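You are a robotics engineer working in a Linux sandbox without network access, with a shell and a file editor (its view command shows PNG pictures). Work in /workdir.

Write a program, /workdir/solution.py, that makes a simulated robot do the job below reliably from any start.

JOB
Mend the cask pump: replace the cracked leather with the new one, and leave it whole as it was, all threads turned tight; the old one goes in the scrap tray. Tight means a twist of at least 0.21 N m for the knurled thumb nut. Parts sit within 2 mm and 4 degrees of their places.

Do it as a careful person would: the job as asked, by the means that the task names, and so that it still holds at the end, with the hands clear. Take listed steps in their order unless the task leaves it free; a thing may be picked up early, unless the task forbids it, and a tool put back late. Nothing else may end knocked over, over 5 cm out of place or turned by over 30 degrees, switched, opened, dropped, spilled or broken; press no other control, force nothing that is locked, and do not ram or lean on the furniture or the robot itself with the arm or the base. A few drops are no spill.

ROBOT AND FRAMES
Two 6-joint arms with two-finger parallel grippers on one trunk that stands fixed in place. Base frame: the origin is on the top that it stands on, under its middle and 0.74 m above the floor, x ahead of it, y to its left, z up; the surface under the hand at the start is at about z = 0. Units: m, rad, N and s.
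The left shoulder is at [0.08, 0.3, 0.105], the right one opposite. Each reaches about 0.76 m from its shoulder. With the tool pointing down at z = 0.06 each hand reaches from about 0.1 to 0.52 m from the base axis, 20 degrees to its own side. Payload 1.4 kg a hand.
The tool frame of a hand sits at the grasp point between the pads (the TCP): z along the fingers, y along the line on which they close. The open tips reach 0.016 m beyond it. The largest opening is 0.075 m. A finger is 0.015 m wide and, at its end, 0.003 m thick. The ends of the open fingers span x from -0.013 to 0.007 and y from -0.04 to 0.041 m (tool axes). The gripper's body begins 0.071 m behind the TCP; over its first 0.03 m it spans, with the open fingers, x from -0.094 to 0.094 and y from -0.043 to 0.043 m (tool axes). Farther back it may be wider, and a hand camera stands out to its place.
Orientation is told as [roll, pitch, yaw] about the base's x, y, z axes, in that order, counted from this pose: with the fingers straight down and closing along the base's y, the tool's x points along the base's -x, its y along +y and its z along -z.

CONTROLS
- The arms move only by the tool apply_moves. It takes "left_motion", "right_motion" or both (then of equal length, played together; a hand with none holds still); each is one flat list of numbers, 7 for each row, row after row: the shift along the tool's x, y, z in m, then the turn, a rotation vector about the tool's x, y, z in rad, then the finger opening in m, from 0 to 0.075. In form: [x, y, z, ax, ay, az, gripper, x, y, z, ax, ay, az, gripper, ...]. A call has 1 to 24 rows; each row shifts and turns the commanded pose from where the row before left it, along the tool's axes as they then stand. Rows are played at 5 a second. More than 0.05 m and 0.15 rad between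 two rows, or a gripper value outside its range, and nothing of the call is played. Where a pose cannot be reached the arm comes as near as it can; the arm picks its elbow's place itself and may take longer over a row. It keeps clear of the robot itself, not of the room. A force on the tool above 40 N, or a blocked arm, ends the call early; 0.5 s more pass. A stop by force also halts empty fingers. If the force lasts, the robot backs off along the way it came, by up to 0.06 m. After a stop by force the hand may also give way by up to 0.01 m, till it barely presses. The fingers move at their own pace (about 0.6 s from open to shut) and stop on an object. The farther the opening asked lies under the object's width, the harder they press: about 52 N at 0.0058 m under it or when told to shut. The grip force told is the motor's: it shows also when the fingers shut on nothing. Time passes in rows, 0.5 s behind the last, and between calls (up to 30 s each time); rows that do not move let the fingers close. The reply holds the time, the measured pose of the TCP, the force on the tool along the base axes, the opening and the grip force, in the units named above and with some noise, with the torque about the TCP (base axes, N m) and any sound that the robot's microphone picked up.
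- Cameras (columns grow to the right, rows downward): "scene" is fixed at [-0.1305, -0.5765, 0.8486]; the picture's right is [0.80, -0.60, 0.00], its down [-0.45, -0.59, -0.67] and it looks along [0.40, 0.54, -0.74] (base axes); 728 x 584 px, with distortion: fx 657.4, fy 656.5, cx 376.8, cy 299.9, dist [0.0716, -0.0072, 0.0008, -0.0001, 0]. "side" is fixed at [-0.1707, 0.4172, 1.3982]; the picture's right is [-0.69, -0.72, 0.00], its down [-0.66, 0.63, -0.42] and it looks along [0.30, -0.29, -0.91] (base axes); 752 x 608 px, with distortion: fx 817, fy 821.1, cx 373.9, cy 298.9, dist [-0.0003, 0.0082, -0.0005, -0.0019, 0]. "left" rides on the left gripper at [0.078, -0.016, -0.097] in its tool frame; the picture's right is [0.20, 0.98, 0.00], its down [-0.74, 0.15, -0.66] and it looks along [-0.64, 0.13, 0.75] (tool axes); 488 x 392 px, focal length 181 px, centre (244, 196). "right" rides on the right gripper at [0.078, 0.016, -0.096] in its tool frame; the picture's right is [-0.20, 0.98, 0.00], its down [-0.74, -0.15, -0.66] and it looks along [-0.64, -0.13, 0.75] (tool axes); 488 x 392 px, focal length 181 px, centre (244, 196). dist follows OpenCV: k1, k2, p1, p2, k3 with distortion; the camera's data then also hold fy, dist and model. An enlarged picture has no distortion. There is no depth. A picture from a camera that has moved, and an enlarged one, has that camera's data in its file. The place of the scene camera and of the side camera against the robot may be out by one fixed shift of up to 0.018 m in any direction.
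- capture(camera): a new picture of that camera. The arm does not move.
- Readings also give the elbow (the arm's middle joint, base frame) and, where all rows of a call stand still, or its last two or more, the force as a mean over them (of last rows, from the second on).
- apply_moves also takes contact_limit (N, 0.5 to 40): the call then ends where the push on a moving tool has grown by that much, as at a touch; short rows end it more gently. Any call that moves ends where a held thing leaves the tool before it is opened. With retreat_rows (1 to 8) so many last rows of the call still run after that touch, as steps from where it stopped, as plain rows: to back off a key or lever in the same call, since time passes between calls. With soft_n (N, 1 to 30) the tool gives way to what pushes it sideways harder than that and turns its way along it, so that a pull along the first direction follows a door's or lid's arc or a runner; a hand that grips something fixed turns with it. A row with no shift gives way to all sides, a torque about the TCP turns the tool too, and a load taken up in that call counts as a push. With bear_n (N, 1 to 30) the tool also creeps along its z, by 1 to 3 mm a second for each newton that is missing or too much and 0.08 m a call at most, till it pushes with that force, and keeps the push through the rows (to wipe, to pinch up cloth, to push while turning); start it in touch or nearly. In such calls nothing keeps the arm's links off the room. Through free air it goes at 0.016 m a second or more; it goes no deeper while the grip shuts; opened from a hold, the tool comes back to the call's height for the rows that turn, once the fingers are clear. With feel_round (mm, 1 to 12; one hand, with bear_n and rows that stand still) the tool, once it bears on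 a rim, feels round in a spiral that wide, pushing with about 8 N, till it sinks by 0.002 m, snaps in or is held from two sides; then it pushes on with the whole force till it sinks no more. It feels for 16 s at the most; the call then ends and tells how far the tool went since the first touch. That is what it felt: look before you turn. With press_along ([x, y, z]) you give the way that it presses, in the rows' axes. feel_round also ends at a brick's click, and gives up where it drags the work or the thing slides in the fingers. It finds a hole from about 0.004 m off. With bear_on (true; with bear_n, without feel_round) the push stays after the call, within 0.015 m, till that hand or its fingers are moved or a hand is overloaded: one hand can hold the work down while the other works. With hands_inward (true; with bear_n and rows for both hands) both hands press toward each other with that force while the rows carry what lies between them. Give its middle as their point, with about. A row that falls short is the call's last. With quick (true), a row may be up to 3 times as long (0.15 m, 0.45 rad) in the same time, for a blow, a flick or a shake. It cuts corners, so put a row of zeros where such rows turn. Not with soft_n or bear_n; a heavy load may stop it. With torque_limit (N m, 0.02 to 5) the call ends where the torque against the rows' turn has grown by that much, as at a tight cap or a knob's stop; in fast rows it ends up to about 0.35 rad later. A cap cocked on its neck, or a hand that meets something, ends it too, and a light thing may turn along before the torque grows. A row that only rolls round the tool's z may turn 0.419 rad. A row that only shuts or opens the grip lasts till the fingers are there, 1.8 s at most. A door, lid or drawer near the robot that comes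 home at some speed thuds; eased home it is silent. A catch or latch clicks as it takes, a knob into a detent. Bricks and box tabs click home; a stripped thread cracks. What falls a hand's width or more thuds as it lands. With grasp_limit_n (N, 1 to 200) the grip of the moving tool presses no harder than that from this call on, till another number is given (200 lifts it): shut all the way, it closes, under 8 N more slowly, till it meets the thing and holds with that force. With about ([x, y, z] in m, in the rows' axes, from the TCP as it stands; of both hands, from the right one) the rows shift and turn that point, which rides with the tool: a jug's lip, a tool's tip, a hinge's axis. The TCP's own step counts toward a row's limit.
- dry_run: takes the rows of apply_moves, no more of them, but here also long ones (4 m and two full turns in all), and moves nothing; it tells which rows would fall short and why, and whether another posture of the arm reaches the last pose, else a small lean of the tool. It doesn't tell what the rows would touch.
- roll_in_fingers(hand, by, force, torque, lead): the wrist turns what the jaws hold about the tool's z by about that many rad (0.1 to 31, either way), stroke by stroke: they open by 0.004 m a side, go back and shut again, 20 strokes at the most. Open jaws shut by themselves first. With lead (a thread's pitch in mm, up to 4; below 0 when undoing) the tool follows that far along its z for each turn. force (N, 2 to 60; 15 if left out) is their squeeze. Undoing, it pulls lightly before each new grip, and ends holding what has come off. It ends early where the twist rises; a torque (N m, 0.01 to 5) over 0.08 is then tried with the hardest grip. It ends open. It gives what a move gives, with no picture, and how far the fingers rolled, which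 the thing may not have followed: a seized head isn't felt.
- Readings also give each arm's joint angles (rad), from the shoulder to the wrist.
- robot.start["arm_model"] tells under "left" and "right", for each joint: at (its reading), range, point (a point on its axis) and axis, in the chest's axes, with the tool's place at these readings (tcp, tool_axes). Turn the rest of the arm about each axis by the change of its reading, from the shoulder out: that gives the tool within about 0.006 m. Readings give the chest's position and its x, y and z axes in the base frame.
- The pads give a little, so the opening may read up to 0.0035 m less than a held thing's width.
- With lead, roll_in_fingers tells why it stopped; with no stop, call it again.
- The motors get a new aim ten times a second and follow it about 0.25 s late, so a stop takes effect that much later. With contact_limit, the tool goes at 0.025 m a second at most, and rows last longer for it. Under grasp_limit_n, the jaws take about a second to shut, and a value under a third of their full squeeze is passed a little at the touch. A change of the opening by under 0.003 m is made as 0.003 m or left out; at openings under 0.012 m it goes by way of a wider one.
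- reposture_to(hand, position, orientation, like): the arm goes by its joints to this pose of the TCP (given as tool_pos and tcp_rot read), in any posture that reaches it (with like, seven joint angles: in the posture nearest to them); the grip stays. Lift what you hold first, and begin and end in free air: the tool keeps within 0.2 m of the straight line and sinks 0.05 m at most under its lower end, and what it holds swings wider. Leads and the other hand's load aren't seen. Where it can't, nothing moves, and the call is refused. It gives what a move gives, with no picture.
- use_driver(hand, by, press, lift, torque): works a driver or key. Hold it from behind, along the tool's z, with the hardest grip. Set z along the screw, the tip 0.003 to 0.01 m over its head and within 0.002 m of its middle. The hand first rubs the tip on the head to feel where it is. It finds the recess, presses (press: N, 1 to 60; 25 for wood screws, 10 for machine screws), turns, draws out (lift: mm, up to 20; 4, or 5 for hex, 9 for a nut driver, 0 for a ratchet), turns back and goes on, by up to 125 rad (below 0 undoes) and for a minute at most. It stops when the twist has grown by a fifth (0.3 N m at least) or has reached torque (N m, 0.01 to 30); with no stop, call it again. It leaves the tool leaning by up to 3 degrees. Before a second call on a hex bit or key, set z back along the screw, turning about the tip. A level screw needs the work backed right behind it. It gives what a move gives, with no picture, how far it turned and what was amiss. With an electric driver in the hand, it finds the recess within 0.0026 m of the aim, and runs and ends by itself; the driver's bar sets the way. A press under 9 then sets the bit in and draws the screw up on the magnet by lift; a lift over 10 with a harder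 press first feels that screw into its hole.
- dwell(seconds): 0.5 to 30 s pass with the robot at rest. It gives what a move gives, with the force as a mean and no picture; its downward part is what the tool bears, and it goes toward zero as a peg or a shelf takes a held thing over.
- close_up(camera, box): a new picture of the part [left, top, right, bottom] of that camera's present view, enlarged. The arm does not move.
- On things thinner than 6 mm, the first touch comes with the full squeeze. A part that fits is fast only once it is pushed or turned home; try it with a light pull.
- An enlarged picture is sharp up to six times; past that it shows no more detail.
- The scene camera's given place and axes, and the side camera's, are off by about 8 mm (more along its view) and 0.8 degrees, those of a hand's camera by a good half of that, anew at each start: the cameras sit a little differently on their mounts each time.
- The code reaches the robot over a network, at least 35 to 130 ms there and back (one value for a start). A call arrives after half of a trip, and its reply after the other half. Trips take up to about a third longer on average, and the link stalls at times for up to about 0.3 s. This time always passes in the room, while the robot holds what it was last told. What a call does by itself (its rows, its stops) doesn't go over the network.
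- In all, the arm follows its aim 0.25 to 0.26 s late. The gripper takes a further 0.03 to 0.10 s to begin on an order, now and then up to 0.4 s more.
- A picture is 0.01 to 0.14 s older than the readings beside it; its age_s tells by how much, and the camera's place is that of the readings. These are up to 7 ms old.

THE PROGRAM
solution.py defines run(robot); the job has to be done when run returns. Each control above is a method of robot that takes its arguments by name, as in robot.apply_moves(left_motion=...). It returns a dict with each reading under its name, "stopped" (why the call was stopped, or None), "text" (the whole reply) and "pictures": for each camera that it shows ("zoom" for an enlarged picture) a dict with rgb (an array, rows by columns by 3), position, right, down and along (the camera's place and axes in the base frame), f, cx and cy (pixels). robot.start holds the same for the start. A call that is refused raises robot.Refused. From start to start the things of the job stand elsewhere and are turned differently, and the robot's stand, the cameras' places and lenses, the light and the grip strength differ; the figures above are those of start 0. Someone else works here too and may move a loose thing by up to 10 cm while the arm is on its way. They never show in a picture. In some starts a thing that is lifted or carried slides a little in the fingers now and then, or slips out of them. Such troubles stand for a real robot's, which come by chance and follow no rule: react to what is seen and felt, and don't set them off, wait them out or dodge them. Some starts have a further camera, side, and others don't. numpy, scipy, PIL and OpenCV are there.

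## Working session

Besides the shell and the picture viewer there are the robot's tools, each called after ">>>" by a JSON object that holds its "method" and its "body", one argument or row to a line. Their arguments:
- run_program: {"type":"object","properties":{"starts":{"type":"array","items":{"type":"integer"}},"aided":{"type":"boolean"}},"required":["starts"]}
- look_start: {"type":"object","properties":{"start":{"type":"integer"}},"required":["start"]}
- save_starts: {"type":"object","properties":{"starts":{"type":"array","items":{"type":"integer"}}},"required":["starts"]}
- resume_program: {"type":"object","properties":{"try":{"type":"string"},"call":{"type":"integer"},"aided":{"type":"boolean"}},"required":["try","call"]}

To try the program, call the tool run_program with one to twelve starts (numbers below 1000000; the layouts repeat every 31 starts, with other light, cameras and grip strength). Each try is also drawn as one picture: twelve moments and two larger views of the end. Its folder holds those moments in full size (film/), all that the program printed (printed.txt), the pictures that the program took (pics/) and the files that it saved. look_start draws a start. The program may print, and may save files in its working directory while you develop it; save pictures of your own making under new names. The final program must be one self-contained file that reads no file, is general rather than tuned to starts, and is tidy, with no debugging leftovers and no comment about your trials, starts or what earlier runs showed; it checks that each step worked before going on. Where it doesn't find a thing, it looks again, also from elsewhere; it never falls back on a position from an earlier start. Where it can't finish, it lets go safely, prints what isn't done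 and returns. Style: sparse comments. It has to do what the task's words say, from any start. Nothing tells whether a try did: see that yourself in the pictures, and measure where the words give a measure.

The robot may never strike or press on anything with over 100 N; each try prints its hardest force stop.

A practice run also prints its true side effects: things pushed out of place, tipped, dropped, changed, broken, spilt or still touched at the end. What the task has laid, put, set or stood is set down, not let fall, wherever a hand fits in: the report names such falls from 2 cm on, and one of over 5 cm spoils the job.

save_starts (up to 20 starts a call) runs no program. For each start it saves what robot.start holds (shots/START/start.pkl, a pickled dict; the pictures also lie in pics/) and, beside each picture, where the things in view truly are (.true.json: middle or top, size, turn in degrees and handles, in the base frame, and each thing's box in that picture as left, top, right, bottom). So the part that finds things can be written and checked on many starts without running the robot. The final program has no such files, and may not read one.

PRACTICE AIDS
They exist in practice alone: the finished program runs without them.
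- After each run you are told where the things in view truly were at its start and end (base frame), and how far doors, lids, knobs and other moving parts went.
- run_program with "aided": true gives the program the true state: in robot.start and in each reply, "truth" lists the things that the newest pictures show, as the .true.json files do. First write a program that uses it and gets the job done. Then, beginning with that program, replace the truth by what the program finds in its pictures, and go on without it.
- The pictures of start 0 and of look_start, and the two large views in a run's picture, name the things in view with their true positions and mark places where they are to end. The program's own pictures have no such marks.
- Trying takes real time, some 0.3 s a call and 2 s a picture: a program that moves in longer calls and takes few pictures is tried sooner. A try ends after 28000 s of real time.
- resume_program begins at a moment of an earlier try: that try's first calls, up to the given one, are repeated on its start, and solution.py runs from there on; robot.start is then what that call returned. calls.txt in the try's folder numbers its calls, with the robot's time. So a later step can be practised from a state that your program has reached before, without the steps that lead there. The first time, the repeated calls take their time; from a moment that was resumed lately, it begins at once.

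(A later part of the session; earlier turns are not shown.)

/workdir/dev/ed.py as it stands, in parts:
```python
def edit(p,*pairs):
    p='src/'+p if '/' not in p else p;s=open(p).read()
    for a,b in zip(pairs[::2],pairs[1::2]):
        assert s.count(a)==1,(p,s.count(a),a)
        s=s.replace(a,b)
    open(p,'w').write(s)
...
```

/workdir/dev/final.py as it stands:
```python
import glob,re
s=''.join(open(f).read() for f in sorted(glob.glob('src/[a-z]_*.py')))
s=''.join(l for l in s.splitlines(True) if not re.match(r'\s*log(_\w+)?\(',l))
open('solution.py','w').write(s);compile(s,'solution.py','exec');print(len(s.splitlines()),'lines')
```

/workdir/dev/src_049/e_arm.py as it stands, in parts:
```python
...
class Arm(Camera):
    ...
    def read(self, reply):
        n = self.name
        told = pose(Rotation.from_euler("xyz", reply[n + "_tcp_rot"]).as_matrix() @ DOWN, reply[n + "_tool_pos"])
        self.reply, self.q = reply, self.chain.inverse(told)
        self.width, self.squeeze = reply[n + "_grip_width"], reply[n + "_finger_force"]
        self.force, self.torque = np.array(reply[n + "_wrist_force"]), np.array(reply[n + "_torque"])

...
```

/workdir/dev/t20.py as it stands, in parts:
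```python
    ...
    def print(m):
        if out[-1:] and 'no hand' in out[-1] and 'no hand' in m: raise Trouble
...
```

```bash
cd /workdir && cat src/a_geom.py src/b_vision.py src/c_shapes.py src/d_kin.py
```

```text
"""Mends the cask pump: nuts off, barrel off, leathers swapped, barrel on, nuts tight."""
from contextlib import contextmanager, suppress
from itertools import islice, product
from operator import itemgetter

import cv2
import numpy as np
from scipy.linalg import block_diag
from scipy.ndimage import maximum_filter
from scipy.spatial import ConvexHull
from scipy.spatial.distance import cdist
from scipy.spatial.transform import Rotation

MM = 0.001
DEG = np.pi / 180
UP = np.array([0.0, 0.0, 1.0])
DOWN = np.diag([-1.0, 1.0, -1.0])
SCORE = itemgetter(0)


class Trouble(Exception):
    """A step could not be done."""


class Lost(Trouble):
    """A thing isn't where it was thought to be."""

    def __init__(self, thing, what):
        super().__init__(f"the {thing.name} {what}")
        self.thing = thing


class OutOfReach(Lost):
    """No hand gets at a thing."""


# ---------------------------------------------------------------- poses

def rot(v):
    return cv2.Rodrigues(np.array(v, float))[0]


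def rotvec(R):
    v = np.array([R[2, 1] - R[1, 2], R[0, 2] - R[2, 0], R[1, 0] - R[0, 1]]) / 2
    s, c = norm(v), (R[0, 0] + R[1, 1] + R[2, 2] - 1) / 2
    if c < -0.9:
        return Rotation.from_matrix(R[:3, :3]).as_rotvec()
    return v if s < 1e-9 else v * np.arctan2(s, c) / s


def norm(v):
    return float(np.sqrt(np.dot(v, v)))


def pose(R=None, p=(0, 0, 0)):
    T = np.eye(4)
    if R is not None:
        T[:3, :3] = R[:3, :3]
    T[:3, 3] = p
    return T


def shift(x=0.0, y=0.0, z=0.0):
    return pose(p=(x, y, z))


def spin(angle):
    return pose(rot(UP * angle))


def raised(T, height):
    return shift(z=height) @ T


def nudge(x):
    return pose(rot(x[3:6]), x[:3])


def inv(T):
    return pose(T[:3, :3].T, -T[:3, :3].T @ T[:3, 3])


def apply(T, points):
    return np.asarray(points) @ T[:3, :3].T + T[:3, 3]


def gap(A, B):
    """Shift and turn from pose A to pose B, along the outer axes."""
    return np.concatenate([B[:3, 3] - A[:3, 3], rotvec(B[:3, :3] @ A[:3, :3].T)])


def moved(T, x):
    return pose(rot(x[3:6]) @ T[:3, :3], T[:3, 3] + x[:3])


def heading(v):
    return float(np.arctan2(v[1], v[0]))


def wrap(angle):
    return (angle + np.pi) % (2 * np.pi) - np.pi


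def lean(T):
    return float(np.arccos(np.clip(T[2, 2], -1, 1)))


def box(middle, *half):
    return middle + np.array(list(product((1, -1), repeat=3))) * half


def spread(*sigmas):
    return np.diag(np.square(np.hstack(sigmas), dtype=float))


# ---------------------------------------------------------------- fitting shapes to pictures

COLOURS = {
    "table": (185, 158, 120), "board": (160, 103, 52), "green": (45, 56, 42), "brass": (170, 116, 28),
    "steel": (145, 130, 115), "leather": (200, 122, 58), "cracked": (62, 44, 40), "hand": (58, 52, 48),
    "handle": (105, 62, 35), "tray": (160, 50, 35), "hole": (70, 60, 50), "paper": (215, 198, 175),
    "steel face": (150, 150, 150),
}
LOOKS = list(COLOURS)
STUFF = np.array([LOOKS.index(name.split()[0]) for name in LOOKS])
PALE = [LOOKS.index(name) for name in ("steel", "steel face", "paper")]


def tint(rgb):
    """Brightness and two hues, as logarithms, so that differences don't depend on the light."""
    r, g, b = np.moveaxis(np.log(np.asarray(rgb, np.float32) + 14), -1, 0)
    return np.stack([0.12 * r + 0.2 * g + 0.03 * b, 1.6 * (r - g), g - b], -1)


TINTS = tint(list(COLOURS.values()))
ANY_BORDER = 0.22


class Solid:
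    """A convex piece of one colour; `traced` tells whether its outline is exact enough to fit."""

    def __init__(self, points, look, traced=True):
        self.points = np.asarray(points, float) * MM
        self.look, self.traced = LOOKS.index(look), traced
        hull = ConvexHull(self.points)
        _, first, face = np.unique(np.round(hull.equations, 5) + 0.0, axis=0,
                                   return_index=True, return_inverse=True)
        self.planes, face = hull.equations[first], face.ravel()
        edges = np.vstack([np.c_[np.delete(hull.simplices, k, 1), face, face[hull.neighbors[:, k]]]
                           for k in range(3)])
        self.edges = edges[edges[:, 2] < edges[:, 3]]
        self.middle = (self.points.min(0) + self.points.max(0)) / 2
        self.radius = np.linalg.norm(self.points - self.middle, axis=1).max()

    def hit(self, eye, rays):
        far = np.full(len(rays), np.inf)
        to = self.middle - eye
        near = np.flatnonzero(to @ to - (rays @ to) ** 2 < self.radius ** 2)
        if len(near):
            slope = rays[near] @ self.planes[:, :3].T + 1e-12
            t = -(self.planes[:, :3] @ eye + self.planes[:, 3]) / slope
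            enter, leave = np.where(slope < 0, t, -1).max(1), np.where(slope > 0, t, 99).min(1)
            far[near] = np.where((enter < leave) & (enter > 0), enter, np.inf)
        return far

    def rim(self, eye):
        facing = self.planes[:, :3] @ eye + self.planes[:, 3] > 0
        return self.edges[facing[self.edges[:, 2]] != facing[self.edges[:, 3]], :2]


class Picture:
    def __init__(self, data):
        self.rgb, self.f = np.asarray(data["rgb"]), float(data["f"])
        self.centre = np.array([data["cx"], data["cy"]], float) - 0.5
        if data.get("dist") is not None:
            lens = np.array([[self.f, 0, self.centre[0]], [0, data["fy"], self.centre[1]], [0, 0, 1]])
            plain = lens.copy()
            plain[1, 1] = self.f
            self.rgb = cv2.undistort(self.rgb, lens, np.array(data["dist"], float), None, plain)
        axes = Rotation.from_matrix(np.c_[data["right"], data["down"], data["along"]]).as_matrix()
        self.told = pose(axes, data["position"])
        self.size = np.array(self.rgb.shape[1::-1])
        self.smooth = cv2.GaussianBlur(self.rgb.astype(np.float32), (0, 0), 0.7)
        self.tints = tint(self.smooth)

    def project(self, X):
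        return X[..., :2] / np.maximum(X[..., 2:], 0.005) * self.f + self.centre

    def rays(self, uv):
        d = np.c_[(uv - self.centre) / self.f, np.ones(len(uv))]
        return d / np.linalg.norm(d, axis=1, keepdims=True)

    def shows(self, uv, margin=3):
        return ((uv > margin) & (uv < self.size - 1 - margin)).all(-1)


def sample(image, uv):
    return cv2.remap(image, uv.astype(np.float32), None, cv2.INTER_LINEAR, borderMode=cv2.BORDER_REPLICATE)


def cast(scene, rays):
    """Distance and colour of what each ray meets first. A scene lists (solids, pose in the camera)."""
    far, look = np.full(len(rays), np.inf), np.zeros(len(rays), int)
    for solids, T in scene:
        eye, local = inv(T)[:3, 3], rays @ T[:3, :3]
        for solid in solids:
            t = solid.hit(eye, local)
            look[t < far] = solid.look
            far = np.minimum(far, t)
    return far, look


class Outline:
    """Points on the visible borders between colours of a scene's first `count` things."""

    def __init__(self, picture, scene, count, spacing=4.0):
        parts = [np.zeros((0, 12))]
        for k, (solids, T) in enumerate(scene[:count]):
            eye = inv(T)[:3, 3]
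            for j, solid in enumerate(solids):
                if solid.traced:
                    points = self.trace(picture, solid, T, eye, spacing)
                    parts.append(np.c_[points, np.tile([k, j, solid.look], (len(points), 1)), np.zeros(len(points))])
        rows = np.vstack(parts)
        X, normal = rows[:, :3], rows[:, 3:5]
        uv, own = picture.project(X), rows[:, 10].astype(int)
        probes = np.vstack([uv + d * normal for d in (-2, -0.3, 0.3, 2)])
        far, look = (a.reshape(4, -1) for a in cast(scene, picture.rays(probes)))
        distance = np.linalg.norm(X, axis=1)
        slack = distance / picture.f * 1.5
        keep = (STUFF[look[0]] == STUFF[own]) & (look[1] == own) & (look[2] != own) & (look[3] == look[2])
        keep &= (far[2] > distance - slack) & (far[1] > distance - 0.01)
        self.rows = rows[keep]
        self.picture, self.X, self.uv, self.normal = picture, X[keep], uv[keep], normal[keep]
        self.thing, self.solid = rows[keep, 8].astype(int), rows[keep, 9].astype(int)
        self.inner, self.outer = own[keep], look[2][keep]
        step = TINTS[self.outer] - TINTS[self.inner]
        self.step = step / np.square(step).sum(1, keepdims=True)
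        self.pale = np.isin([self.inner, self.outer], PALE).any(0)
        self.pale &= self.inner != LOOKS.index("hole")

    @staticmethod
    def trace(picture, solid, T, eye, spacing):
        V = apply(T, solid.points)
        ends = solid.rim(eye)
        ends = ends[(V[ends, 2] > 0.01).all(1)]
        uv = picture.project(V)
        along = uv[ends[:, 1]] - uv[ends[:, 0]]
        length = np.linalg.norm(along, axis=1) + 1e-9
        total = np.cumsum(length)
        if not len(total):
            return np.zeros((0, 8))
        at = np.arange(spacing / 2, min(total[-1], 20000), min(spacing, max(total[-1] / 16, 1)))
        e = np.searchsorted(total, at)
        t = 1 - (total[e] - at) / length[e]
        A, B = V[ends[e, 0]], V[ends[e, 1]]
        t = t * A[:, 2] / (t * A[:, 2] + (1 - t) * B[:, 2])
        X = A + t[:, None] * (B - A)
        plane = np.cross(A, B)
        normal = -plane[:, :2] * np.sign(plane @ V.mean(0))[:, None]
        normal /= np.linalg.norm(normal, axis=1, keepdims=True) + 1e-15
        return np.c_[X, normal, ends[e], t][picture.shows(picture.project(X))]

    def flow(self, twists):
        """How the points move in the picture with each unknown; twists: thing x unknown x 6."""
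        w = twists[self.thing]
        dX = w[..., :3] + np.cross(w[..., 3:], self.X[:, None])
        X = self.X[:, None]
        return self.picture.f * (dX[..., :2] - X[..., :2] / X[..., 2:] * dX[..., 2:]) / X[..., 2:]

    def measure(self, reach):
        """Offset along each normal to the best matching border, and how well it matches."""
        if not len(self.uv):
            return np.zeros(0), np.zeros(0)
        k = np.arange(-reach - 3, reach + 3.1, 0.5)
        line = self.uv[:, None] + k[:, None] * self.normal[:, None]
        side = self.normal[:, None, ::-1] * [1, -1]
        rgb = sum(sample(self.picture.smooth, line + s * side) for s in (-1.2, 0, 1.2)) / 3
        tints = tint(rgb)
        change = tints[:, 8:] - tints[:, :-8]
        match = np.where(self.pale[:, None], np.linalg.norm(change, axis=2) / ANY_BORDER - 0.1,
                         np.einsum("nkc,nc->nk", change, self.step))
        sharp = np.linalg.norm(rgb[:, 2:] - rgb[:, :-2], axis=2)
        before, here, after, k = sharp[:, 2:-4], sharp[:, 3:-3], sharp[:, 4:-2], k[4:-4]
        score = np.clip(match, 0, 0.8) + 0.1 * np.clip(match, 0, 2)
        score *= (here >= before) & (here >= after)
        best = (score * np.exp(-0.5 * (k / (reach + 1)) ** 2)).argmax(1)
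        at = np.arange(len(best)), best
        fine = 0.25 * (after - before)[at] / np.maximum((2 * here - before - after)[at], 1e-6)
        return k[best] + np.clip(fine, -0.5, 0.5), np.clip((score[at] - 0.1) / 0.4, 0, 1)


def twists_of(build, x, count):
    here = [T for _, T in build(x)[:count]]
    out = np.zeros((count, len(x), 6))
    for i, dx in enumerate(np.eye(len(x)) * 1e-5):
        for k, (_, T) in enumerate(build(x + dx)[:count]):
            out[k, i] = gap(np.eye(4), T @ inv(here[k])) / 1e-5
    return out


def search(picture, build, prior, count):
    """Rough fit: draws guesses from the prior and narrows in on those whose outline lies on borders."""
    rng = np.random.default_rng(0)
    x = np.zeros(len(prior))
    line = Outline(picture, build(x), count)
    if len(line.uv) < 12:
        return x
    some = rng.permutation(len(line.uv))[:200]
    flow = line.flow(twists_of(build, x, count))[some]
    normal, step = line.normal[some].astype(np.float32), line.step[some].astype(np.float32)
    root = np.linalg.cholesky(prior)
    flow = np.einsum("nic,ij->njc", flow, root)
    gram = np.einsum("nic,njc->ij", flow, flow) / len(some)
    flow = flow.transpose(1, 0, 2).reshape(len(x), -1)
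    guesses = rng.normal(size=(2000, len(x))) * 1.2
    blur = np.clip(np.sqrt(np.trace(gram)) / 6, 1.2, 6)
    for _ in range(5):
        soft = cv2.GaussianBlur(picture.tints, (0, 0), blur)
        uv = line.uv[some] + (guesses @ flow).reshape(len(guesses), -1, 2)
        change = sum(sample(cv2.Sobel(soft, -1, 1 - a, a, scale=blur * 2.5 / 8), uv) * normal[:, a, None] for a in (0, 1))
        match = np.where(line.pale[some], np.sqrt(np.einsum("gnc,gnc->gn", change, change)) / ANY_BORDER,
                         np.einsum("gnc,nc->gn", change, step))
        score = np.clip(match, -0.1, 0.6).mean(1) - 0.001 * np.square(guesses).sum(1)
        best = guesses[np.argsort(-score)[:30]]
        jitter = np.linalg.cholesky(np.linalg.inv(gram / blur ** 2 + 3 * np.eye(len(x))))
        guesses = np.vstack([best, np.repeat(best, 20, 0) + rng.normal(size=(600, len(x))) @ jitter.T * 0.7])
        blur = max(blur * 0.7, 1.0)
    return root @ best[0]


class Fit:
    """Finds x so that the scene build(x) lies on the picture; x is near 0 with covariance `prior`."""

    def __init__(self, picture, build, prior, count=1, rough=True):
        x = search(picture, build, prior, count) if rough else np.zeros(len(prior))
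        firm = np.linalg.inv(prior)
        for reach in (7, 4, 2.5, 2):
            self.scene = build(x)
            line = Outline(picture, self.scene, count)
            offset, good = line.measure(reach)
            J = np.einsum("nic,nc->ni", line.flow(twists_of(build, x, count)), line.normal)
            dx = np.zeros(len(x))
            for scale in np.geomspace(reach / 2, max(reach / 6, 0.5), 6):
                weight = good / (1 + ((offset - J @ dx) / scale) ** 2) / (2.0 + scale) ** 2
                self.information = J.T @ (J * weight[:, None])
                dx = np.linalg.solve(self.information + firm, J.T @ (weight * offset) - firm @ x)
            x = x + dx
        self.x, self.line, self.miss = x, line, offset - J @ dx
        self.cov = np.linalg.inv(self.information + firm)
        self.hits = (good > 0.2) & (np.abs(self.miss) < 1.3)
        self.scene = build(x)

    def quality(self, thing=0, least=20, faint=-1):
        """The share of a thing's outline that was found; borders of the colour `faint` are little missed."""
        own = self.line.thing == thing
        excused = 0.7 * (own & ~self.hits & (self.line.inner == faint)).sum()
        return self.hits[own].sum() / max(own.sum(), least) / (1 - excused / max(own.sum(), 1))

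    def worst(self):
        return min((self.quality(k) for k in np.flatnonzero(np.bincount(self.line.thing) > 20)), default=0.0)

# ---------------------------------------------------------------- shapes, in mm

def lathe(rings, x=0, y=0, n=32):
    a = np.arange(n) * 2 * np.pi / n
    return np.vstack([np.c_[x + r * np.cos(a), y + r * np.sin(a), np.full(n, z)] for r, z in rings])


def lying(rings, z):
    return lathe(rings, n=16)[:, ::-1] + [0, 0, z]


SIGNS = (1, -1)
CORNERS = list(product(SIGNS, SIGNS))
BOARD_TOP, STUD_Y, STUD_TOP, SEAT_Z, FLANGE_Z, NUT_Z = 24 * MM, 64 * MM, 94 * MM, 70 * MM, 75 * MM, 80 * MM

BOARD_EDGE = [(0.3, 0), (1.5, 0.4), (2.6, 1.5), (3, 3), (3, 21), (2.6, 22.5), (1.5, 23.6), (0.3, 24)]
BASE = [
    Solid(np.vstack([lathe(BOARD_EDGE, 57 * i, 97 * j, 12) for i, j in CORNERS]), "board"),
    *(Solid(lathe([(4.9, 24), (3.9, 26.3)], 45 * i, 85 * j, 16), "steel") for i, j in CORNERS),
    Solid(lathe([(41.9, 24), (41.9, 29)], n=48), "green"),
    Solid(lathe([(39, 29), (22, 39)]), "green", False),
    Solid(lathe([(22, 30), (22, 61)]), "green", False),
    Solid(np.vstack([lathe([(14, 61), (14, 70)], 0, 64 * j, 16) for j in SIGNS]
                    + [list(product((-35.6, 35.6), (-7.5, 7.5), (61, 70)))]), "green"),
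    Solid(lathe([(34, 70), (34, 73.5)]), "green", False),
    Solid(lying([(8, 20), (8, 60)], 45), "brass", False),
    *(Solid(lathe([(3.9, 70), (3.9, 93), (3, 94)], 0, 64 * j, 16), "steel") for j in SIGNS),
]
BARREL = [
    Solid(lathe([(34, 0), (34, 5)], n=48), "brass"),
    *(Solid(lathe([(13, 0), (13, 5)], 0, 64 * j), "brass") for j in SIGNS),
    *(Solid([(i * x, j * y, z) for i in SIGNS for x, y in ((27.4, 15), (11.3, 56)) for z in (0, 5)], "brass")
      for j in SIGNS),
    Solid(lathe([(23.9, 5), (23.9, 100)]), "brass"),
    Solid(lathe([(27, 100), (27, 110), (12, 115)]), "brass"),
    Solid(lathe([(3.5, 115), (3.5, 140)], n=12), "steel", False),
    Solid(lying([(7.6, -30.6), (9, -10), (9, 10), (7.6, 30.6)], 143.1), "handle"),
    Solid(lying([(6.9, -20), (6.9, -46)], 84), "brass"),
    Solid(np.vstack([lying([(6.9, -46), (6, -56)], 84), lathe([(6.9, 72)], -62.5, 0, 12)]), "brass", False),
    Solid(lathe([(6.9, 62), (6.9, 72)], -62.5, 0, 16), "brass"),
]
NUT = [
    Solid(lathe([(13.9, 5), (13.9, 17)]), "steel"),
    Solid(lathe([(9, 0), (9, 5)]), "steel"),
    *(Solid(lathe([(r, z), (r, z + way)]), "steel face") for r, z, way in ((13.9, 17, 0.02), (13.9, 5, -0.02), (9, 0, -0.02))),
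    *(Solid(lathe([(4.2, z - 0.05), (4.2, z + 0.05)], n=16), "hole") for z in (0, 17)),
]
LEATHERS = {look: [Solid(lathe([(29, 0), (29, 5)], n=48), look),
                   Solid(lathe([(10.5, 5), (10.5, 17.8), (7.3, 18.9), (2.6, 19.5)]), "brass")]
            for look in ("leather", "cracked")}
TRAY_SKIN = np.vstack([lathe([(8, 0), (11, 3), (11.7, 22)], 43 * i, 58 * j) for i, j in CORNERS])
TRAY = [Solid(TRAY_SKIN[part], "tray") for part in (TRAY_SKIN[:, 0] > 49, TRAY_SKIN[:, 0] < -49, TRAY_SKIN[:, 1] > 64,
                                                    TRAY_SKIN[:, 1] < -64, TRAY_SKIN[:, 2] < 4)]
TRAY_FLOOR = 4 * MM
LEAFLET = [Solid([(x, 210 * j, z) for j in SIGNS for x, z in ((-96, 0), (-94, 0), (55, 265), (57, 265))], "paper", False),
           Solid(list(product((-90, 96), (-210, 210), (0, 2))), "paper", False),
           Solid([(x, 130 * j, z) for j in SIGNS for x, z in ((-90, 0), (96, 0), (30, 215))], "paper", False)]
# The figures printed on the leaflet, by their corners in cm from its top left.
FIGURES = [[(2, 8), (6, 4), (13, 8), (10, 12)], [(15, 14), (15, 9), (22, 6), (26, 14)], [(32, 13), (35, 6), (37, 13)],
           [(4, 25), (8, 19), (11, 26)], [(17, 24), (21, 16), (25, 26)], [(29, 18), (40, 18), (40, 25), (29, 25)]]
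MAST = [Solid(lathe([(58, 0), (58, 45), (40, 90)], n=12), "hand", False),
        Solid(np.vstack([lathe([(28, 60)], n=8), lathe([(28, 700)], -260, 0, 8)]), "hand", False)]

# A finger from its tip up: z, x of its back edge, y of its inner and of its outer face.
FINGER = [(13.7, -5.5, -0.4, 2.85), (11.6, -7.4, -0.3, 3.2), (-13, -31, 1.0, 7.64), (-49.5, -61.6, 2.9, 23),
          (-62, -94, 3.6, 24)]
FINGER_FRONT = 5.7
FINGERS = {s: [Solid([(x, s * y, z) for z, back, inner, outer in FINGER[a:b]
                      for x in (FINGER_FRONT, back) for y in (inner, outer)], "hand", a < 3)
               for a, b in ((0, 3), (2, 4), (3, 5))] for s in SIGNS}
PALM = [Solid(list(product((-94, 6), (-44, 44), (-58, -90))), "hand", False),
        Solid(lathe([(30, -90), (30, -190)], -44, 0, 12), "hand", False)]
FOOT = [Solid(lathe([(45, 0), (62, 70), (62, 135)], n=12), "hand", False),
        Solid(list(product((-38, 38), (-102, 102), (0, 6))), "hand", False)]
LINK = [Solid(lathe([(40, -30), (48, 290)], n=8), "hand", False)]


def beads(*points, step=7):
    """Balls (x, y, z, radius) in m along a line through points given in mm."""
    return np.vstack([np.linspace(a, b, int(norm(np.subtract(a, b)[:3]) / step) + 2)
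                      for a, b in zip(points, points[1:])]) * MM


FINGER_BALLS = np.vstack([beads(*[(x if x else back + 1, (inner, outer)[k], z - 1, 2 + (13.7 - z) / 25)
                                  for z, back, inner, outer in FINGER])
                          for x in (FINGER_FRONT - 1, None) for k in (0, 1)])
PALM_BALLS = np.vstack([beads(*[(x, y, -78, 16) for x, y in ((-8, 32), (-82, 32), (-82, -32), (-8, -32), (-8, 32))], step=12),
                        beads((-44, 0, -105, 38), (-44, 0, -180, 38), (-105, 0, -166, 42), step=25)])


def hand_balls(width):
    return np.vstack([PALM_BALLS, *((FINGER_BALLS + [0, width / 2, 0, 0]) * [1, s, 1, 1] for s in SIGNS)])


# ---------------------------------------------------------------- the arm's geometry

LOW = np.array([-2.583, -1.535, 0.035, -1.535, 0.035, -2.059])
HIGH = np.array([3.019, 2.059, 3.054, 1.535, 3.106, 2.059])
SHOULDER = np.array([0.02, 0.105])
UPPER_ARM, FOREARM, FOREARM_RISE, WRIST = 0.264, np.hypot(0.245, 0.06), np.arctan2(0.06, 0.245), 0.074
WRIST_IN_TOOL = np.array([-0.044, 0.0, -0.1663])
LEVEL_TOOL = np.array([[0.0, 0, 1], [0, 1, 0], [-1, 0, 0]])


class Chain:
    """One arm's kinematics in the base frame; side is 1 for the left arm and -1 for the right."""

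    def __init__(self, side, foot):
        self.side, self.foot = side, np.array([foot[0], foot[1], 0.0])

    def frames(self, q):
        """The tool's pose, a point on each joint and each joint's axis."""
        s = self.side
        out = np.array([np.cos(q[0]), -s * np.sin(q[0]), 0])
        across = np.array([-out[1], out[0], 0])
        fore, pitch = q[1] + q[2] - np.pi / 2 - FOREARM_RISE, q[1] + q[2] + q[3] - np.pi / 2
        shoulder = self.foot + SHOULDER[0] * out + SHOULDER[1] * UP
        elbow = shoulder + UPPER_ARM * (np.sin(q[1]) * out + np.cos(q[1]) * UP)
        bend = elbow + FOREARM * (np.cos(fore) * out - np.sin(fore) * UP)
        ahead, top = np.cos(pitch) * out - np.sin(pitch) * UP, np.sin(pitch) * out + np.cos(pitch) * UP
        wrist = bend + WRIST * ahead
        R = np.array([ahead, across, top]).T @ rot([0, 0, s * (q[4] - np.pi / 2)]) @ rot([-s * q[5], 0, 0]) @ LEVEL_TOOL
        points = np.array([self.foot, shoulder, elbow, bend, wrist, wrist])
        axes = np.array([-s * UP, across, across, across, s * top, -s * R[:, 2]])
        return pose(R, wrist - R @ WRIST_IN_TOOL), points, axes

    def forward(self, q):
        return self.frames(q)[0]

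    def jacobian(self, q):
        T, points, axes = self.frames(q)
        return np.vstack([np.cross(axes, T[:3, 3] - points).T, axes.T])

    def weights(self, q, payload):
        """The torques of the arm's own weight and of a payload (N) on the joints."""
        T, P, axes = self.frames(q)
        centres = np.array([(P[1] + P[2]) / 2, (P[2] + P[3]) / 2, P[4], *apply(T, [(-0.035, 0, -0.09), (0.004, 0, 0.01)])])
        levers = np.einsum("mjc,jc->mj", np.cross(UP, centres[:, None] - P), axes)
        levers *= np.arange(6) <= np.array([[1], [2], [4], [5], [5]])
        return np.array([14.4, 9.6, 8.5, 6.9]) @ levers[:4], payload * levers[4]

    def inverse(self, T):
        s = self.side
        wrist = apply(T, WRIST_IN_TOOL) - self.foot
        azimuth = heading(wrist)
        R = rot(-UP * azimuth) @ T[:3, :3] @ LEVEL_TOOL.T
        pitch = np.arctan2(-R[2, 0], R[0, 0])
        x, z = np.array([norm(wrist[:2]) - WRIST * np.cos(pitch), wrist[2] + WRIST * np.sin(pitch)]) - SHOULDER
        fold = (x * x + z * z - UPPER_ARM ** 2 - FOREARM ** 2) / (2 * UPPER_ARM * FOREARM)
        fold = np.arccos(np.clip(fold, -1, 1))
        raised = np.arctan2(x, z) - np.arctan2(FOREARM * np.sin(fold), UPPER_ARM + FOREARM * np.cos(fold))
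        elbow = fold + FOREARM_RISE
        return np.array([-s * azimuth, raised, elbow, pitch + np.pi / 2 - raised - elbow,
                         np.pi / 2 + s * np.arcsin(np.clip(R[1, 0], -1, 1)), s * np.arctan2(R[1, 2], R[1, 1])])


def joint_room(q):
    """How far the joints are from their ends and the elbow from straight."""
    return min((q - LOW).min(), (HIGH - q).min(), (q[2] - FOREARM_RISE - 0.2) / 3, (1.3 - abs(q[4] - np.pi / 2)))
```

```bash
cd /workdir && export OMP_NUM_THREADS=1 OPENBLAS_NUM_THREADS=1 && cat > /tmp/e2.py <<'EOF'
exec(open('dev/ed.py').read())
edit('d_kin.py',
'        raised = np.arctan2(x, z)','        upper = np.arctan2(x, z)',
'[-s * azimuth, raised, elbow, pitch + np.pi / 2 - raised - elbow,','[-s * azimuth, upper, elbow, pitch + np.pi / 2 - upper - elbow,')
EOF
python /tmp/e2.py && python dev/build.py && timeout 560 python dev/t20.py plain 0 2>&1 | tail -8
```

```text
23 ok 14s 0.5 put/lower/move new leather vs pump's foot | strokes L 45 -115 -45 12.7; strokes R 45 45 100 10.1; barrel R 1.0 45 45; cracked R 0.7 45 40; new R 0.69 -87 40; barrel R 1.0 45 55; nut L 0.87 -128 45; nut R 0.89 44 45
24 ok 19s -3.1 leave/withdraw/move barrel vs new leather | strokes L 45 -105 -40 10.0; strokes R 45 45 115 12.7; barrel L 1.0 -45 45; cracked R 0.68 60 40; new R 0.41 49 40; barrel L 0.98 -39 45; nut L 0.85 -113 45; nut R 0.87 60 45
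25 ok 18s 0.5 put/lower/move new leather vs pump's foot | strokes L 37 -110 -75 5.1; strokes R 45 45 135 15.9; barrel R 0.99 75 65; cracked L 0.64 -60 40; new R 0.69 -95 40; barrel R 0.99 69 55; nut L 0.85 -112 37; nut R 0.83 78 45
26 ok 18s 0.5 put/lower/move new leather vs pump's foot | strokes L 45 -105 -45 11.1; strokes R 45 45 120 13.6; barrel R 1.0 60 55; cracked R 0.58 60 40; new R 0.68 110 40; barrel R 0.93 67 55; nut L 0.74 -101 45; nut R 0.83 15 45
27 ok 17s 0.5 put/lower/move new leather vs pump's foot | strokes L 45 -105 -40 10.0; strokes R 45 45 110 12.2; barrel L 1.0 -45 45; cracked R 0.68 60 40; new R 0.63 -113 40; barrel L 0.92 -43 45; nut L 0.85 -83 45; nut R 0.87 60 45
28 ok 19s 0.5 put/lower/move new leather vs pump's foot | strokes L 45 -85 -40 6.9; strokes R 45 40 115 10.4; barrel L 0.99 -30 65; cracked L 0.62 -30 40; new L 0.61 -98 40; barrel L 0.94 -41 65; nut L 0.87 -72 45; nut R 0.78 46 45
29 ok 15s 0.5 put/lower/move new leather vs pump's foot | strokes L 45 -115 -45 13.6; strokes R 45 40 110 10.3; barrel L 0.96 -60 65; cracked R 0.48 45 30; new R 0.64 177 40; barrel L 0.78 -74 65; nut L 0.89 -117 45; nut R 0.89 42 45
30 ok 17s 0.5 put/lower/move new leather vs pump's foot | strokes L 45 -110 -40 10.7; strokes R 45 45 115 12.7; barrel L 0.99 -45 45; cracked R 0.68 60 40; new L 0.59 113 40; barrel L 0.9 -51 45; nut L 0.85 -88 45; nut R 0.87 60 45
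```

```bash
cd /workdir && python dev/final.py && cp solution.py dev/final_050.py && rm -rf dev/src_050 && cp -r src dev/src_050 && python -m pyflakes solution.py 2>&1 | head; python - <<'EOF'
want=[12,25,3,21,24,26,28,29,30,1,9,17]
print([ (200+7*i)*31+l for i,l in enumerate(want)])
EOF
```

```text
1980 lines
python3.13: No module named pyflakes
[6212, 6442, 6637, 6872, 7092, 7311, 7530, 7748, 7966, 8154, 8379, 8604]
```

>>> {"method": "run_program", "body": {
  "starts": [6212,6442,6637,6872,7092,7311,7530,7748,7966,8154,8379,8604]
}}

```text
start 6212: the program ran to its end; ended at 2825 s after 1962 calls; force stops 0; side effects: none; picture: runs/052_start6212/film.png
truly, at the start (base frame, m): new leather middle [0.226, 0.394, 0.01], turned -21.0 degrees; pump barrel middle [0.239, 0.15, 0.151], turned -90.0 degrees; knurled thumb nut middle [0.257, 0.214, 0.089], turned -90.0 degrees; knurled thumb nut middle [0.257, 0.086, 0.089], turned -90.0 degrees; scrap top [0.217, -0.12, 0.004], turned -90.0 degrees; scrap tray middle [0.217, -0.12, 0.011], turned -90.0 degrees; leaflet middle [0.458, 0.548, 0.133], turned -109.0 degrees
truly, at the end (base frame, m): pump barrel middle [0.238, 0.151, 0.151], turned -90.0 degrees; knurled thumb nut middle [0.257, 0.214, 0.088], turned -106.0 degrees; knurled thumb nut middle [0.257, 0.086, 0.088], turned -100.0 degrees; cracked leather middle [0.216, -0.12, 0.014], turned -165.0 degrees; scrap top [0.216, -0.123, 0.004], turned -90.0 degrees; scrap tray middle [0.216, -0.123, 0.011], turned -90.0 degrees; leaflet middle [0.458, 0.548, 0.133], turned -109.0 degrees
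Held up: the nut slipped out.
The pump is mended, its nuts took 0.55 and 0.62 N m and the cracked leather is in the scrap tray.

start 6442: the program ran to its end; ended at 2963 s after 2016 calls; force stops 0; side effects: none; picture: runs/052_start6442/film.png
truly, at the start (base frame, m): new leather middle [0.322, 0.061, 0.01], turned 65.0 degrees; pump barrel middle [0.189, 0.1, 0.151], turned -90.0 degrees; knurled thumb nut middle [0.207, 0.164, 0.089], turned -90.0 degrees; knurled thumb nut middle [0.207, 0.036, 0.089], turned -90.0 degrees; scrap top [0.167, -0.17, 0.004], turned -90.0 degrees; leaflet middle [0.398, 0.472, 0.133], turned -104.0 degrees; scrap tray middle [0.167, -0.17, 0.011], turned -90.0 degrees
truly, at the end (base frame, m): new leather middle [0.207, 0.101, 0.08], turned 77.0 degrees; pump barrel middle [0.19, 0.099, 0.151], turned -90.0 degrees; knurled thumb nut middle [0.207, 0.164, 0.088], turned -116.0 degrees; knurled thumb nut middle [0.207, 0.036, 0.088], turned -151.0 degrees; cracked leather middle [0.166, -0.169, 0.014], turned -105.0 degrees; scrap top [0.167, -0.172, 0.004], turned -90.0 degrees; leaflet middle [0.398, 0.472, 0.133], turned -104.0 degrees; scrap tray middle [0.167, -0.172, 0.011], turned -90.0 degrees
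Held up: the new leather doesn't lie flat in its seat.
The pump is mended, its nuts took 0.83 and 0.65 N m and the cracked leather is in the scrap tray.

start 6637: the program ran to its end; ended at 2917 s after 1961 calls; force stops 0; side effects: none; picture: runs/052_start6637/film.png
truly, at the start (base frame, m): new leather middle [0.279, 0.383, 0.01], turned 28.0 degrees; pump barrel middle [0.239, 0.15, 0.151], turned -90.0 degrees; knurled thumb nut middle [0.257, 0.214, 0.089], turned -90.0 degrees; knurled thumb nut middle [0.257, 0.086, 0.089], turned -90.0 degrees; scrap top [0.217, -0.12, 0.004], turned -90.0 degrees; leaflet middle [0.509, 0.535, 0.133], turned -85.0 degrees; scrap tray middle [0.217, -0.12, 0.011], turned -90.0 degrees
truly, at the end (base frame, m): new leather middle [0.257, 0.151, 0.08], turned 1.0 degrees; pump barrel middle [0.239, 0.151, 0.151], turned -89.0 degrees; knurled thumb nut middle [0.257, 0.214, 0.088], turned -112.0 degrees; knurled thumb nut middle [0.257, 0.086, 0.088], turned -105.0 degrees; cracked leather middle [0.218, -0.122, 0.014], turned -165.0 degrees; scrap top [0.217, -0.123, 0.004], turned -90.0 degrees; scrap tray middle [0.217, -0.123, 0.011], turned -90.0 degrees; leaflet middle [0.509, 0.535, 0.133], turned -85.0 degrees
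The pump is mended, its nuts took 0.69 and 0.57 N m and the cracked leather is in the scrap tray.

start 6872: the program ran to its end; ended at 2544 s after 1798 calls; force stops 0; side effects: none; picture: runs/052_start6872/film.png
truly, at the start (base frame, m): new leather middle [0.237, 0.208, 0.01], turned 167.0 degrees; pump barrel middle [0.339, 0.1, 0.151], turned -90.0 degrees; knurled thumb nut middle [0.357, 0.164, 0.089], turned -90.0 degrees; knurled thumb nut middle [0.357, 0.036, 0.089], turned -90.0 degrees; scrap top [0.317, -0.17, 0.004], turned -90.0 degrees; scrap tray middle [0.317, -0.17, 0.011], turned -90.0 degrees; leaflet middle [0.627, 0.291, 0.133], turned -87.0 degrees
truly, at the end (base frame, m): new leather middle [0.356, 0.1, 0.08], turned 62.0 degrees; pump barrel middle [0.338, 0.1, 0.151], turned -90.0 degrees; knurled thumb nut middle [0.357, 0.164, 0.088], turned 101.0 degrees; knurled thumb nut middle [0.357, 0.036, 0.088], turned 170.0 degrees; cracked leather middle [0.316, -0.17, 0.014], turned -119.0 degrees; scrap top [0.317, -0.172, 0.004], turned -90.0 degrees; scrap tray middle [0.317, -0.172, 0.011], turned -90.0 degrees; leaflet middle [0.627, 0.291, 0.133], turned -87.0 degrees
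The pump is mended, its nuts took 0.67 and 0.50 N m and the cracked leather is in the scrap tray.

start 7092: the program ran to its end; ended at 2415 s after 1728 calls; force stops 0; side effects: none; picture: runs/052_start7092/film.png
truly, at the start (base frame, m): new leather middle [0.179, 0.23, 0.01], turned -79.0 degrees; pump barrel middle [0.289, 0.05, 0.151], turned -90.0 degrees; knurled thumb nut middle [0.307, 0.114, 0.089], turned -90.0 degrees; knurled thumb nut middle [0.307, -0.014, 0.089], turned -90.0 degrees; scrap top [0.267, -0.22, 0.004], turned -90.0 degrees; leaflet middle [0.556, 0.235, 0.133], turned -102.0 degrees; scrap tray middle [0.267, -0.22, 0.011], turned -90.0 degrees
truly, at the end (base frame, m): new leather middle [0.306, 0.05, 0.08], turned -94.0 degrees; pump barrel middle [0.289, 0.049, 0.151], turned -90.0 degrees; knurled thumb nut middle [0.307, 0.114, 0.088], turned -131.0 degrees; knurled thumb nut middle [0.307, -0.014, 0.088], turned -83.0 degrees; cracked leather middle [0.266, -0.219, 0.014], turned 166.0 degrees; scrap top [0.267, -0.22, 0.004], turned -90.0 degrees; scrap tray middle [0.267, -0.22, 0.011], turned -90.0 degrees; leaflet middle [0.556, 0.235, 0.133], turned -102.0 degrees
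Held up: the barrel isn't between the fingers.
Held up: the barrel isn't between the fingers.
Held up: the barrel isn't between the fingers.
Held up: the barrel isn't between the fingers.
Held up: the barrel isn't between the fingers.
The pump is mended, its nuts took 0.62 and 0.65 N m and the cracked leather is in the scrap tray.

start 7311: the program ran to its end; ended at 2343 s after 1654 calls; force stops 0; side effects: none; picture: runs/052_start7311/film.png
truly, at the start (base frame, m): new leather middle [0.144, 0.15, 0.01], turned -110.0 degrees; pump barrel middle [0.239, 0.05, 0.151], turned -90.0 degrees; knurled thumb nut middle [0.257, 0.114, 0.089], turned -90.0 degrees; knurled thumb nut middle [0.257, -0.014, 0.089], turned -90.0 degrees; scrap top [0.217, -0.22, 0.004], turned -90.0 degrees; leaflet middle [0.432, 0.426, 0.133], turned -92.0 degrees; scrap tray middle [0.217, -0.22, 0.011], turned -90.0 degrees
truly, at the end (base frame, m): new leather middle [0.256, 0.05, 0.08], turned -155.0 degrees; pump barrel middle [0.238, 0.05, 0.151], turned -90.0 degrees; knurled thumb nut middle [0.257, 0.114, 0.088], turned -117.0 degrees; knurled thumb nut middle [0.257, -0.014, 0.089], turned -68.0 degrees; cracked leather middle [0.216, -0.217, 0.014], turned 180.0 degrees; scrap top [0.217, -0.22, 0.004], turned -90.0 degrees; leaflet middle [0.432, 0.426, 0.133], turned -92.0 degrees; scrap tray middle [0.217, -0.22, 0.011], turned -90.0 degrees
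The pump is mended, its nuts took 0.88 and 0.62 N m and the cracked leather is in the scrap tray.

start 7530: the program ran to its end; ended at 2698 s after 1855 calls; force stops 0; side effects: none; picture: runs/052_start7530/film.png
truly, at the start (base frame, m): new leather middle [0.276, 0.331, 0.01], turned 68.0 degrees; pump barrel middle [0.339, 0.15, 0.151], turned -90.0 degrees; knurled thumb nut middle [0.357, 0.214, 0.089], turned -90.0 degrees; knurled thumb nut middle [0.357, 0.086, 0.089], turned -90.0 degrees; scrap top [0.317, -0.12, 0.004], turned -90.0 degrees; scrap tray middle [0.317, -0.12, 0.011], turned -90.0 degrees; leaflet middle [0.603, 0.416, 0.133], turned -98.0 degrees
truly, at the end (base frame, m): new leather middle [0.357, 0.15, 0.08], turned -69.0 degrees; pump barrel middle [0.34, 0.15, 0.151], turned -90.0 degrees; knurled thumb nut middle [0.357, 0.214, 0.088], turned -175.0 degrees; knurled thumb nut middle [0.357, 0.086, 0.088], turned -100.0 degrees; cracked leather middle [0.32, -0.122, 0.014], turned -120.0 degrees; scrap top [0.318, -0.121, 0.004], turned -90.0 degrees; scrap tray middle [0.318, -0.121, 0.011], turned -90.0 degrees; leaflet middle [0.603, 0.416, 0.133], turned -98.0 degrees
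Held up: the barrel sticks.
The pump is mended, its nuts took 0.82 and 0.80 N m and the cracked leather is in the scrap tray.

start 7748: the program ran to its end; ended at 2777 s after 1880 calls; force stops 0; side effects: none; picture: runs/052_start7748/film.png
truly, at the start (base frame, m): new leather middle [0.216, 0.163, 0.01], turned 168.0 degrees; pump barrel middle [0.239, -0.05, 0.151], turned -90.0 degrees; knurled thumb nut middle [0.257, 0.014, 0.089], turned -90.0 degrees; knurled thumb nut middle [0.257, -0.114, 0.089], turned -90.0 degrees; scrap top [0.217, -0.32, 0.004], turned -90.0 degrees; leaflet middle [0.49, 0.329, 0.133], turned -84.0 degrees; scrap tray middle [0.217, -0.32, 0.011], turned -90.0 degrees
truly, at the end (base frame, m): new leather middle [0.258, -0.049, 0.08], turned 90.0 degrees; pump barrel middle [0.238, -0.049, 0.151], turned -90.0 degrees; knurled thumb nut middle [0.257, 0.014, 0.088], turned -156.0 degrees; knurled thumb nut middle [0.257, -0.114, 0.088], turned -119.0 degrees; cracked leather middle [0.216, -0.319, 0.014], turned 166.0 degrees; scrap top [0.217, -0.32, 0.004], turned -90.0 degrees; scrap tray middle [0.217, -0.32, 0.011], turned -90.0 degrees; leaflet middle [0.49, 0.329, 0.133], turned -84.0 degrees
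Held up: the barrel doesn't go down over the studs.
Held up: the barrel isn't where it should be.
The pump is mended, its nuts took 0.88 and 0.85 N m and the cracked leather is in the scrap tray.

start 7966: the program ran to its end; ended at 2315 s after 1607 calls; force stops 0; side effects: none; picture: runs/052_start7966/film.png
truly, at the start (base frame, m): new leather middle [0.241, 0.186, 0.01], turned -173.0 degrees; pump barrel middle [0.289, 0.05, 0.151], turned -90.0 degrees; knurled thumb nut middle [0.307, 0.114, 0.089], turned -90.0 degrees; knurled thumb nut middle [0.307, -0.014, 0.089], turned -90.0 degrees; scrap top [0.267, -0.22, 0.004], turned -90.0 degrees; scrap tray middle [0.267, -0.22, 0.011], turned -90.0 degrees; leaflet middle [0.586, 0.397, 0.133], turned -96.0 degrees
truly, at the end (base frame, m): new leather middle [0.306, 0.051, 0.08], turned 85.0 degrees; pump barrel middle [0.288, 0.05, 0.151], turned -89.0 degrees; knurled thumb nut middle [0.307, 0.114, 0.088], turned -127.0 degrees; knurled thumb nut middle [0.307, -0.014, 0.088], turned -91.0 degrees; cracked leather middle [0.268, -0.221, 0.014], turned -75.0 degrees; scrap top [0.267, -0.22, 0.004], turned -90.0 degrees; scrap tray middle [0.267, -0.22, 0.011], turned -90.0 degrees; leaflet middle [0.586, 0.397, 0.133], turned -96.0 degrees
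The pump is mended, its nuts took 0.50 and 0.79 N m and the cracked leather is in the scrap tray.

start 8154: the program ran to its end; ended at 5078 s after 2209 calls; force stops 0; side effects: none; picture: runs/052_start8154/film.png
truly, at the start (base frame, m): new leather middle [0.214, 0.188, 0.01], turned 76.0 degrees; pump barrel middle [0.339, 0.15, 0.151], turned -90.0 degrees; knurled thumb nut middle [0.357, 0.214, 0.089], turned -90.0 degrees; knurled thumb nut middle [0.357, 0.086, 0.089], turned -90.0 degrees; scrap top [0.317, -0.12, 0.004], turned -90.0 degrees; leaflet middle [0.562, 0.332, 0.133], turned -79.0 degrees; scrap tray middle [0.317, -0.12, 0.011], turned -90.0 degrees
truly, at the end (base frame, m): new leather middle [0.214, 0.188, 0.01], turned 76.0 degrees; pump barrel middle [0.271, 0.361, 0.076], turned -71.0 degrees; knurled thumb nut middle [0.232, 0.014, 0.009], turned -173.0 degrees; knurled thumb nut middle [0.311, 0.32, 0.018], turned 166.0 degrees; cracked leather middle [0.357, 0.15, 0.08], turned -90.0 degrees; scrap top [0.317, -0.12, 0.004], turned -90.0 degrees; scrap tray middle [0.317, -0.12, 0.011], turned -90.0 degrees; leaflet middle [0.562, 0.332, 0.133], turned -79.0 degrees
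Held up: the nut slipped out.
Held up: the nut lies where no hand can take it.
Held up: the nut lies where no hand can take it.
Held up: the nut lies where no hand can take it.
Held up: the nut lies where no hand can take it.
Held up: the nut lies where no hand can take it.
Held up: the nut lies where no hand can take it.
Held up: the nut lies where no hand can take it.
Held up: the nut lies where no hand can take it.
Held up: the nut lies where no hand can take it.
Held up: the nut lies where no hand can take it.
Held up: the nut lies where no hand can take it.
Held up: the nut lies where no hand can take it.
Stopped: the nut lies where no hand can take it. Not done: take off barrel, scrap old leather, seat new leather, refit barrel, put on nuts, tighten nuts, stand back.

start 8379: the program ran to its end; ended at 2597 s after 1764 calls; force stops 0; side effects: none; picture: runs/052_start8379/film.png
truly, at the start (base frame, m): new leather middle [0.226, 0.097, 0.01], turned -121.0 degrees; pump barrel middle [0.339, 0.1, 0.151], turned -90.0 degrees; knurled thumb nut middle [0.357, 0.164, 0.089], turned -90.0 degrees; knurled thumb nut middle [0.357, 0.036, 0.089], turned -90.0 degrees; scrap top [0.317, -0.17, 0.004], turned -90.0 degrees; scrap tray middle [0.317, -0.17, 0.011], turned -90.0 degrees; leaflet middle [0.603, 0.4, 0.133], turned -79.0 degrees
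truly, at the end (base frame, m): new leather middle [0.357, 0.1, 0.08], turned -105.0 degrees; pump barrel middle [0.339, 0.101, 0.151], turned -90.0 degrees; knurled thumb nut middle [0.357, 0.164, 0.088], turned -126.0 degrees; knurled thumb nut middle [0.357, 0.036, 0.088], turned -91.0 degrees; cracked leather middle [0.316, -0.171, 0.014], turned -120.0 degrees; scrap top [0.318, -0.171, 0.004], turned -90.0 degrees; scrap tray middle [0.318, -0.171, 0.011], turned -90.0 degrees; leaflet middle [0.603, 0.4, 0.133], turned -79.0 degrees
Held up: the barrel slipped out.
Held up: the barrel isn't between the fingers.
The pump is mended, its nuts took 0.50 and 0.92 N m and the cracked leather is in the scrap tray.

start 8604: the program ran to its end; ended at 2719 s after 1822 calls; force stops 0; side effects: none; picture: runs/052_start8604/film.png
truly, at the start (base frame, m): new leather middle [0.244, 0.061, 0.01], turned -144.0 degrees; pump barrel middle [0.339, 0.1, 0.151], turned -90.0 degrees; knurled thumb nut middle [0.357, 0.164, 0.089], turned -90.0 degrees; knurled thumb nut middle [0.357, 0.036, 0.089], turned -90.0 degrees; scrap top [0.317, -0.17, 0.004], turned -90.0 degrees; scrap tray middle [0.317, -0.17, 0.011], turned -90.0 degrees; leaflet middle [0.535, 0.436, 0.133], turned -78.0 degrees
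truly, at the end (base frame, m): new leather middle [0.357, 0.099, 0.08], turned -130.0 degrees; pump barrel middle [0.339, 0.1, 0.151], turned -90.0 degrees; knurled thumb nut middle [0.357, 0.164, 0.088], turned -69.0 degrees; knurled thumb nut middle [0.357, 0.036, 0.088], turned -123.0 degrees; cracked leather middle [0.316, -0.169, 0.014], turned -179.0 degrees; scrap top [0.317, -0.17, 0.004], turned -90.0 degrees; scrap tray middle [0.317, -0.17, 0.011], turned -90.0 degrees; leaflet middle [0.535, 0.436, 0.133], turned -78.0 degrees
Held up: the nut slipped out.
Held up: the nut isn't where it should be.
The pump is mended, its nuts took 0.51 and 0.66 N m and the cracked leather is in the scrap tray.
```

```bash
cd /workdir && ls runs/052_start8154 runs/052_start8154/film && ls runs/052_start8154/pics | wc -l && grep -n "grasp_limit" runs/052_start7092/calls.txt | head -3; head -c 1500 runs/052_start7092/calls.txt; cat dev/mont.py
```

```text
runs/052_start8154:
calls.txt
film
film.png
pics
printed.txt
solution.py

runs/052_start8154/film:
00_0s.png
01_91s.png
02_225s.png
03_532s.png
04_813s.png
05_1241s.png
06_1887s.png
07_2330s.png
08_2867s.png
09_3522s.png
10_4332s.png
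11_5078s.png
2676
1 0.8 s reposture_to
2 0.9 s close_up
3 1.8 s reposture_to
4 1.8 s close_up
5 2.0 s close_up
6 2.1 s close_up
7 5.5 s close_up
8 5.6 s close_up
9 8.6 s capture
10 9.6 s capture
11 10.3 s capture
12 11.1 s capture
13 16.7 s apply_moves
14 21.7 s apply_moves
15 21.8 s capture
16 22.5 s capture
17 23.3 s capture
18 24.0 s capture
19 24.7 s close_up
20 24.8 s close_up
21 27.4 s close_up
22 27.5 s close_up
23 29.9 s close_up
24 30.1 s close_up
25 30.2 s dry_run
26 33.0 s apply_moves
27 33.0 s capture
28 33.3 s dry_run
29 35.2 s apply_moves
30 35.3 s capture
31 35.5 s dry_run
32 38.8 s apply_moves
33 39.0 s dry_run
34 43.3 s apply_moves
35 43.4 s capture
36 43.6 s dry_run
37 46.5 s apply_moves
38 46.6 s capture
39 46.8 s dry_run
40 51.0 s apply_moves
41 51.0 s close_up
42 51.1 s close_up
43 51.1 s close_up
44 51.2 s close_up
45 52.7 s close_up
46 52.8 s close_up
47 53.9 s close_up
48 54.0 s close_up
49 54.5 s close_up
50 54.9 s close_up
51 55.2 s close_up
52 55.6 s close_up
53 55.7 s close_up
54 56.7 s dry_run
55 61.8 s apply_moves
56 61.9 s capture
57 62.8 s apply_moves
58 64.5 s apply_moves
59 64.6 s close_up
60 65.7 s apply_moves
61 66.6 s apply_moves
62 69.6 s apply_moves
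63 70.9 s apply_moves
64 71.9 s apply_moves
65 75.2 s apply_moves
66 75.3 s close_up
67 76.4 s apply_moves
68 77.4 s apply_moves
69 80.3 s apply_moves
70 81.7 s apply_moves
71 82.6 s apply_moves
72 86.0 s apply_moves
73 86.1 s close_up
74 87.2 s apply_moves
75 88.5 s apply_moves
76 89.9 s apply_moves
77 90.8 simport sys,cv2,numpy as np
# usage: mont.py out cols width files...
out,cols,w=sys.argv[1],int(sys.argv[2]),int(sys.argv[3])
import os;FLIP=os.environ.get("FLIP");ims=[]
for f in sys.argv[4:]:
    im=cv2.imread(f); im=im[::-1,::-1] if FLIP else im; h=int(w*0.8)
    im=cv2.resize(im,(w,h),interpolation=cv2.INTER_AREA if im.shape[1]>w else cv2.INTER_CUBIC)
    lab='/'.join(f.replace('runs/','').replace('pics/','').split('/')[-2:])[:-4]
    cv2.putText(im,lab,(3,14),0,0.45,(0,255,255),1); ims.append(im)
while len(ims)%cols: ims.append(ims[0]*0)
cv2.imwrite(out,np.vstack([np.hstack(ims[i:i+cols]) for i in range(0,len(ims),cols)]))
```

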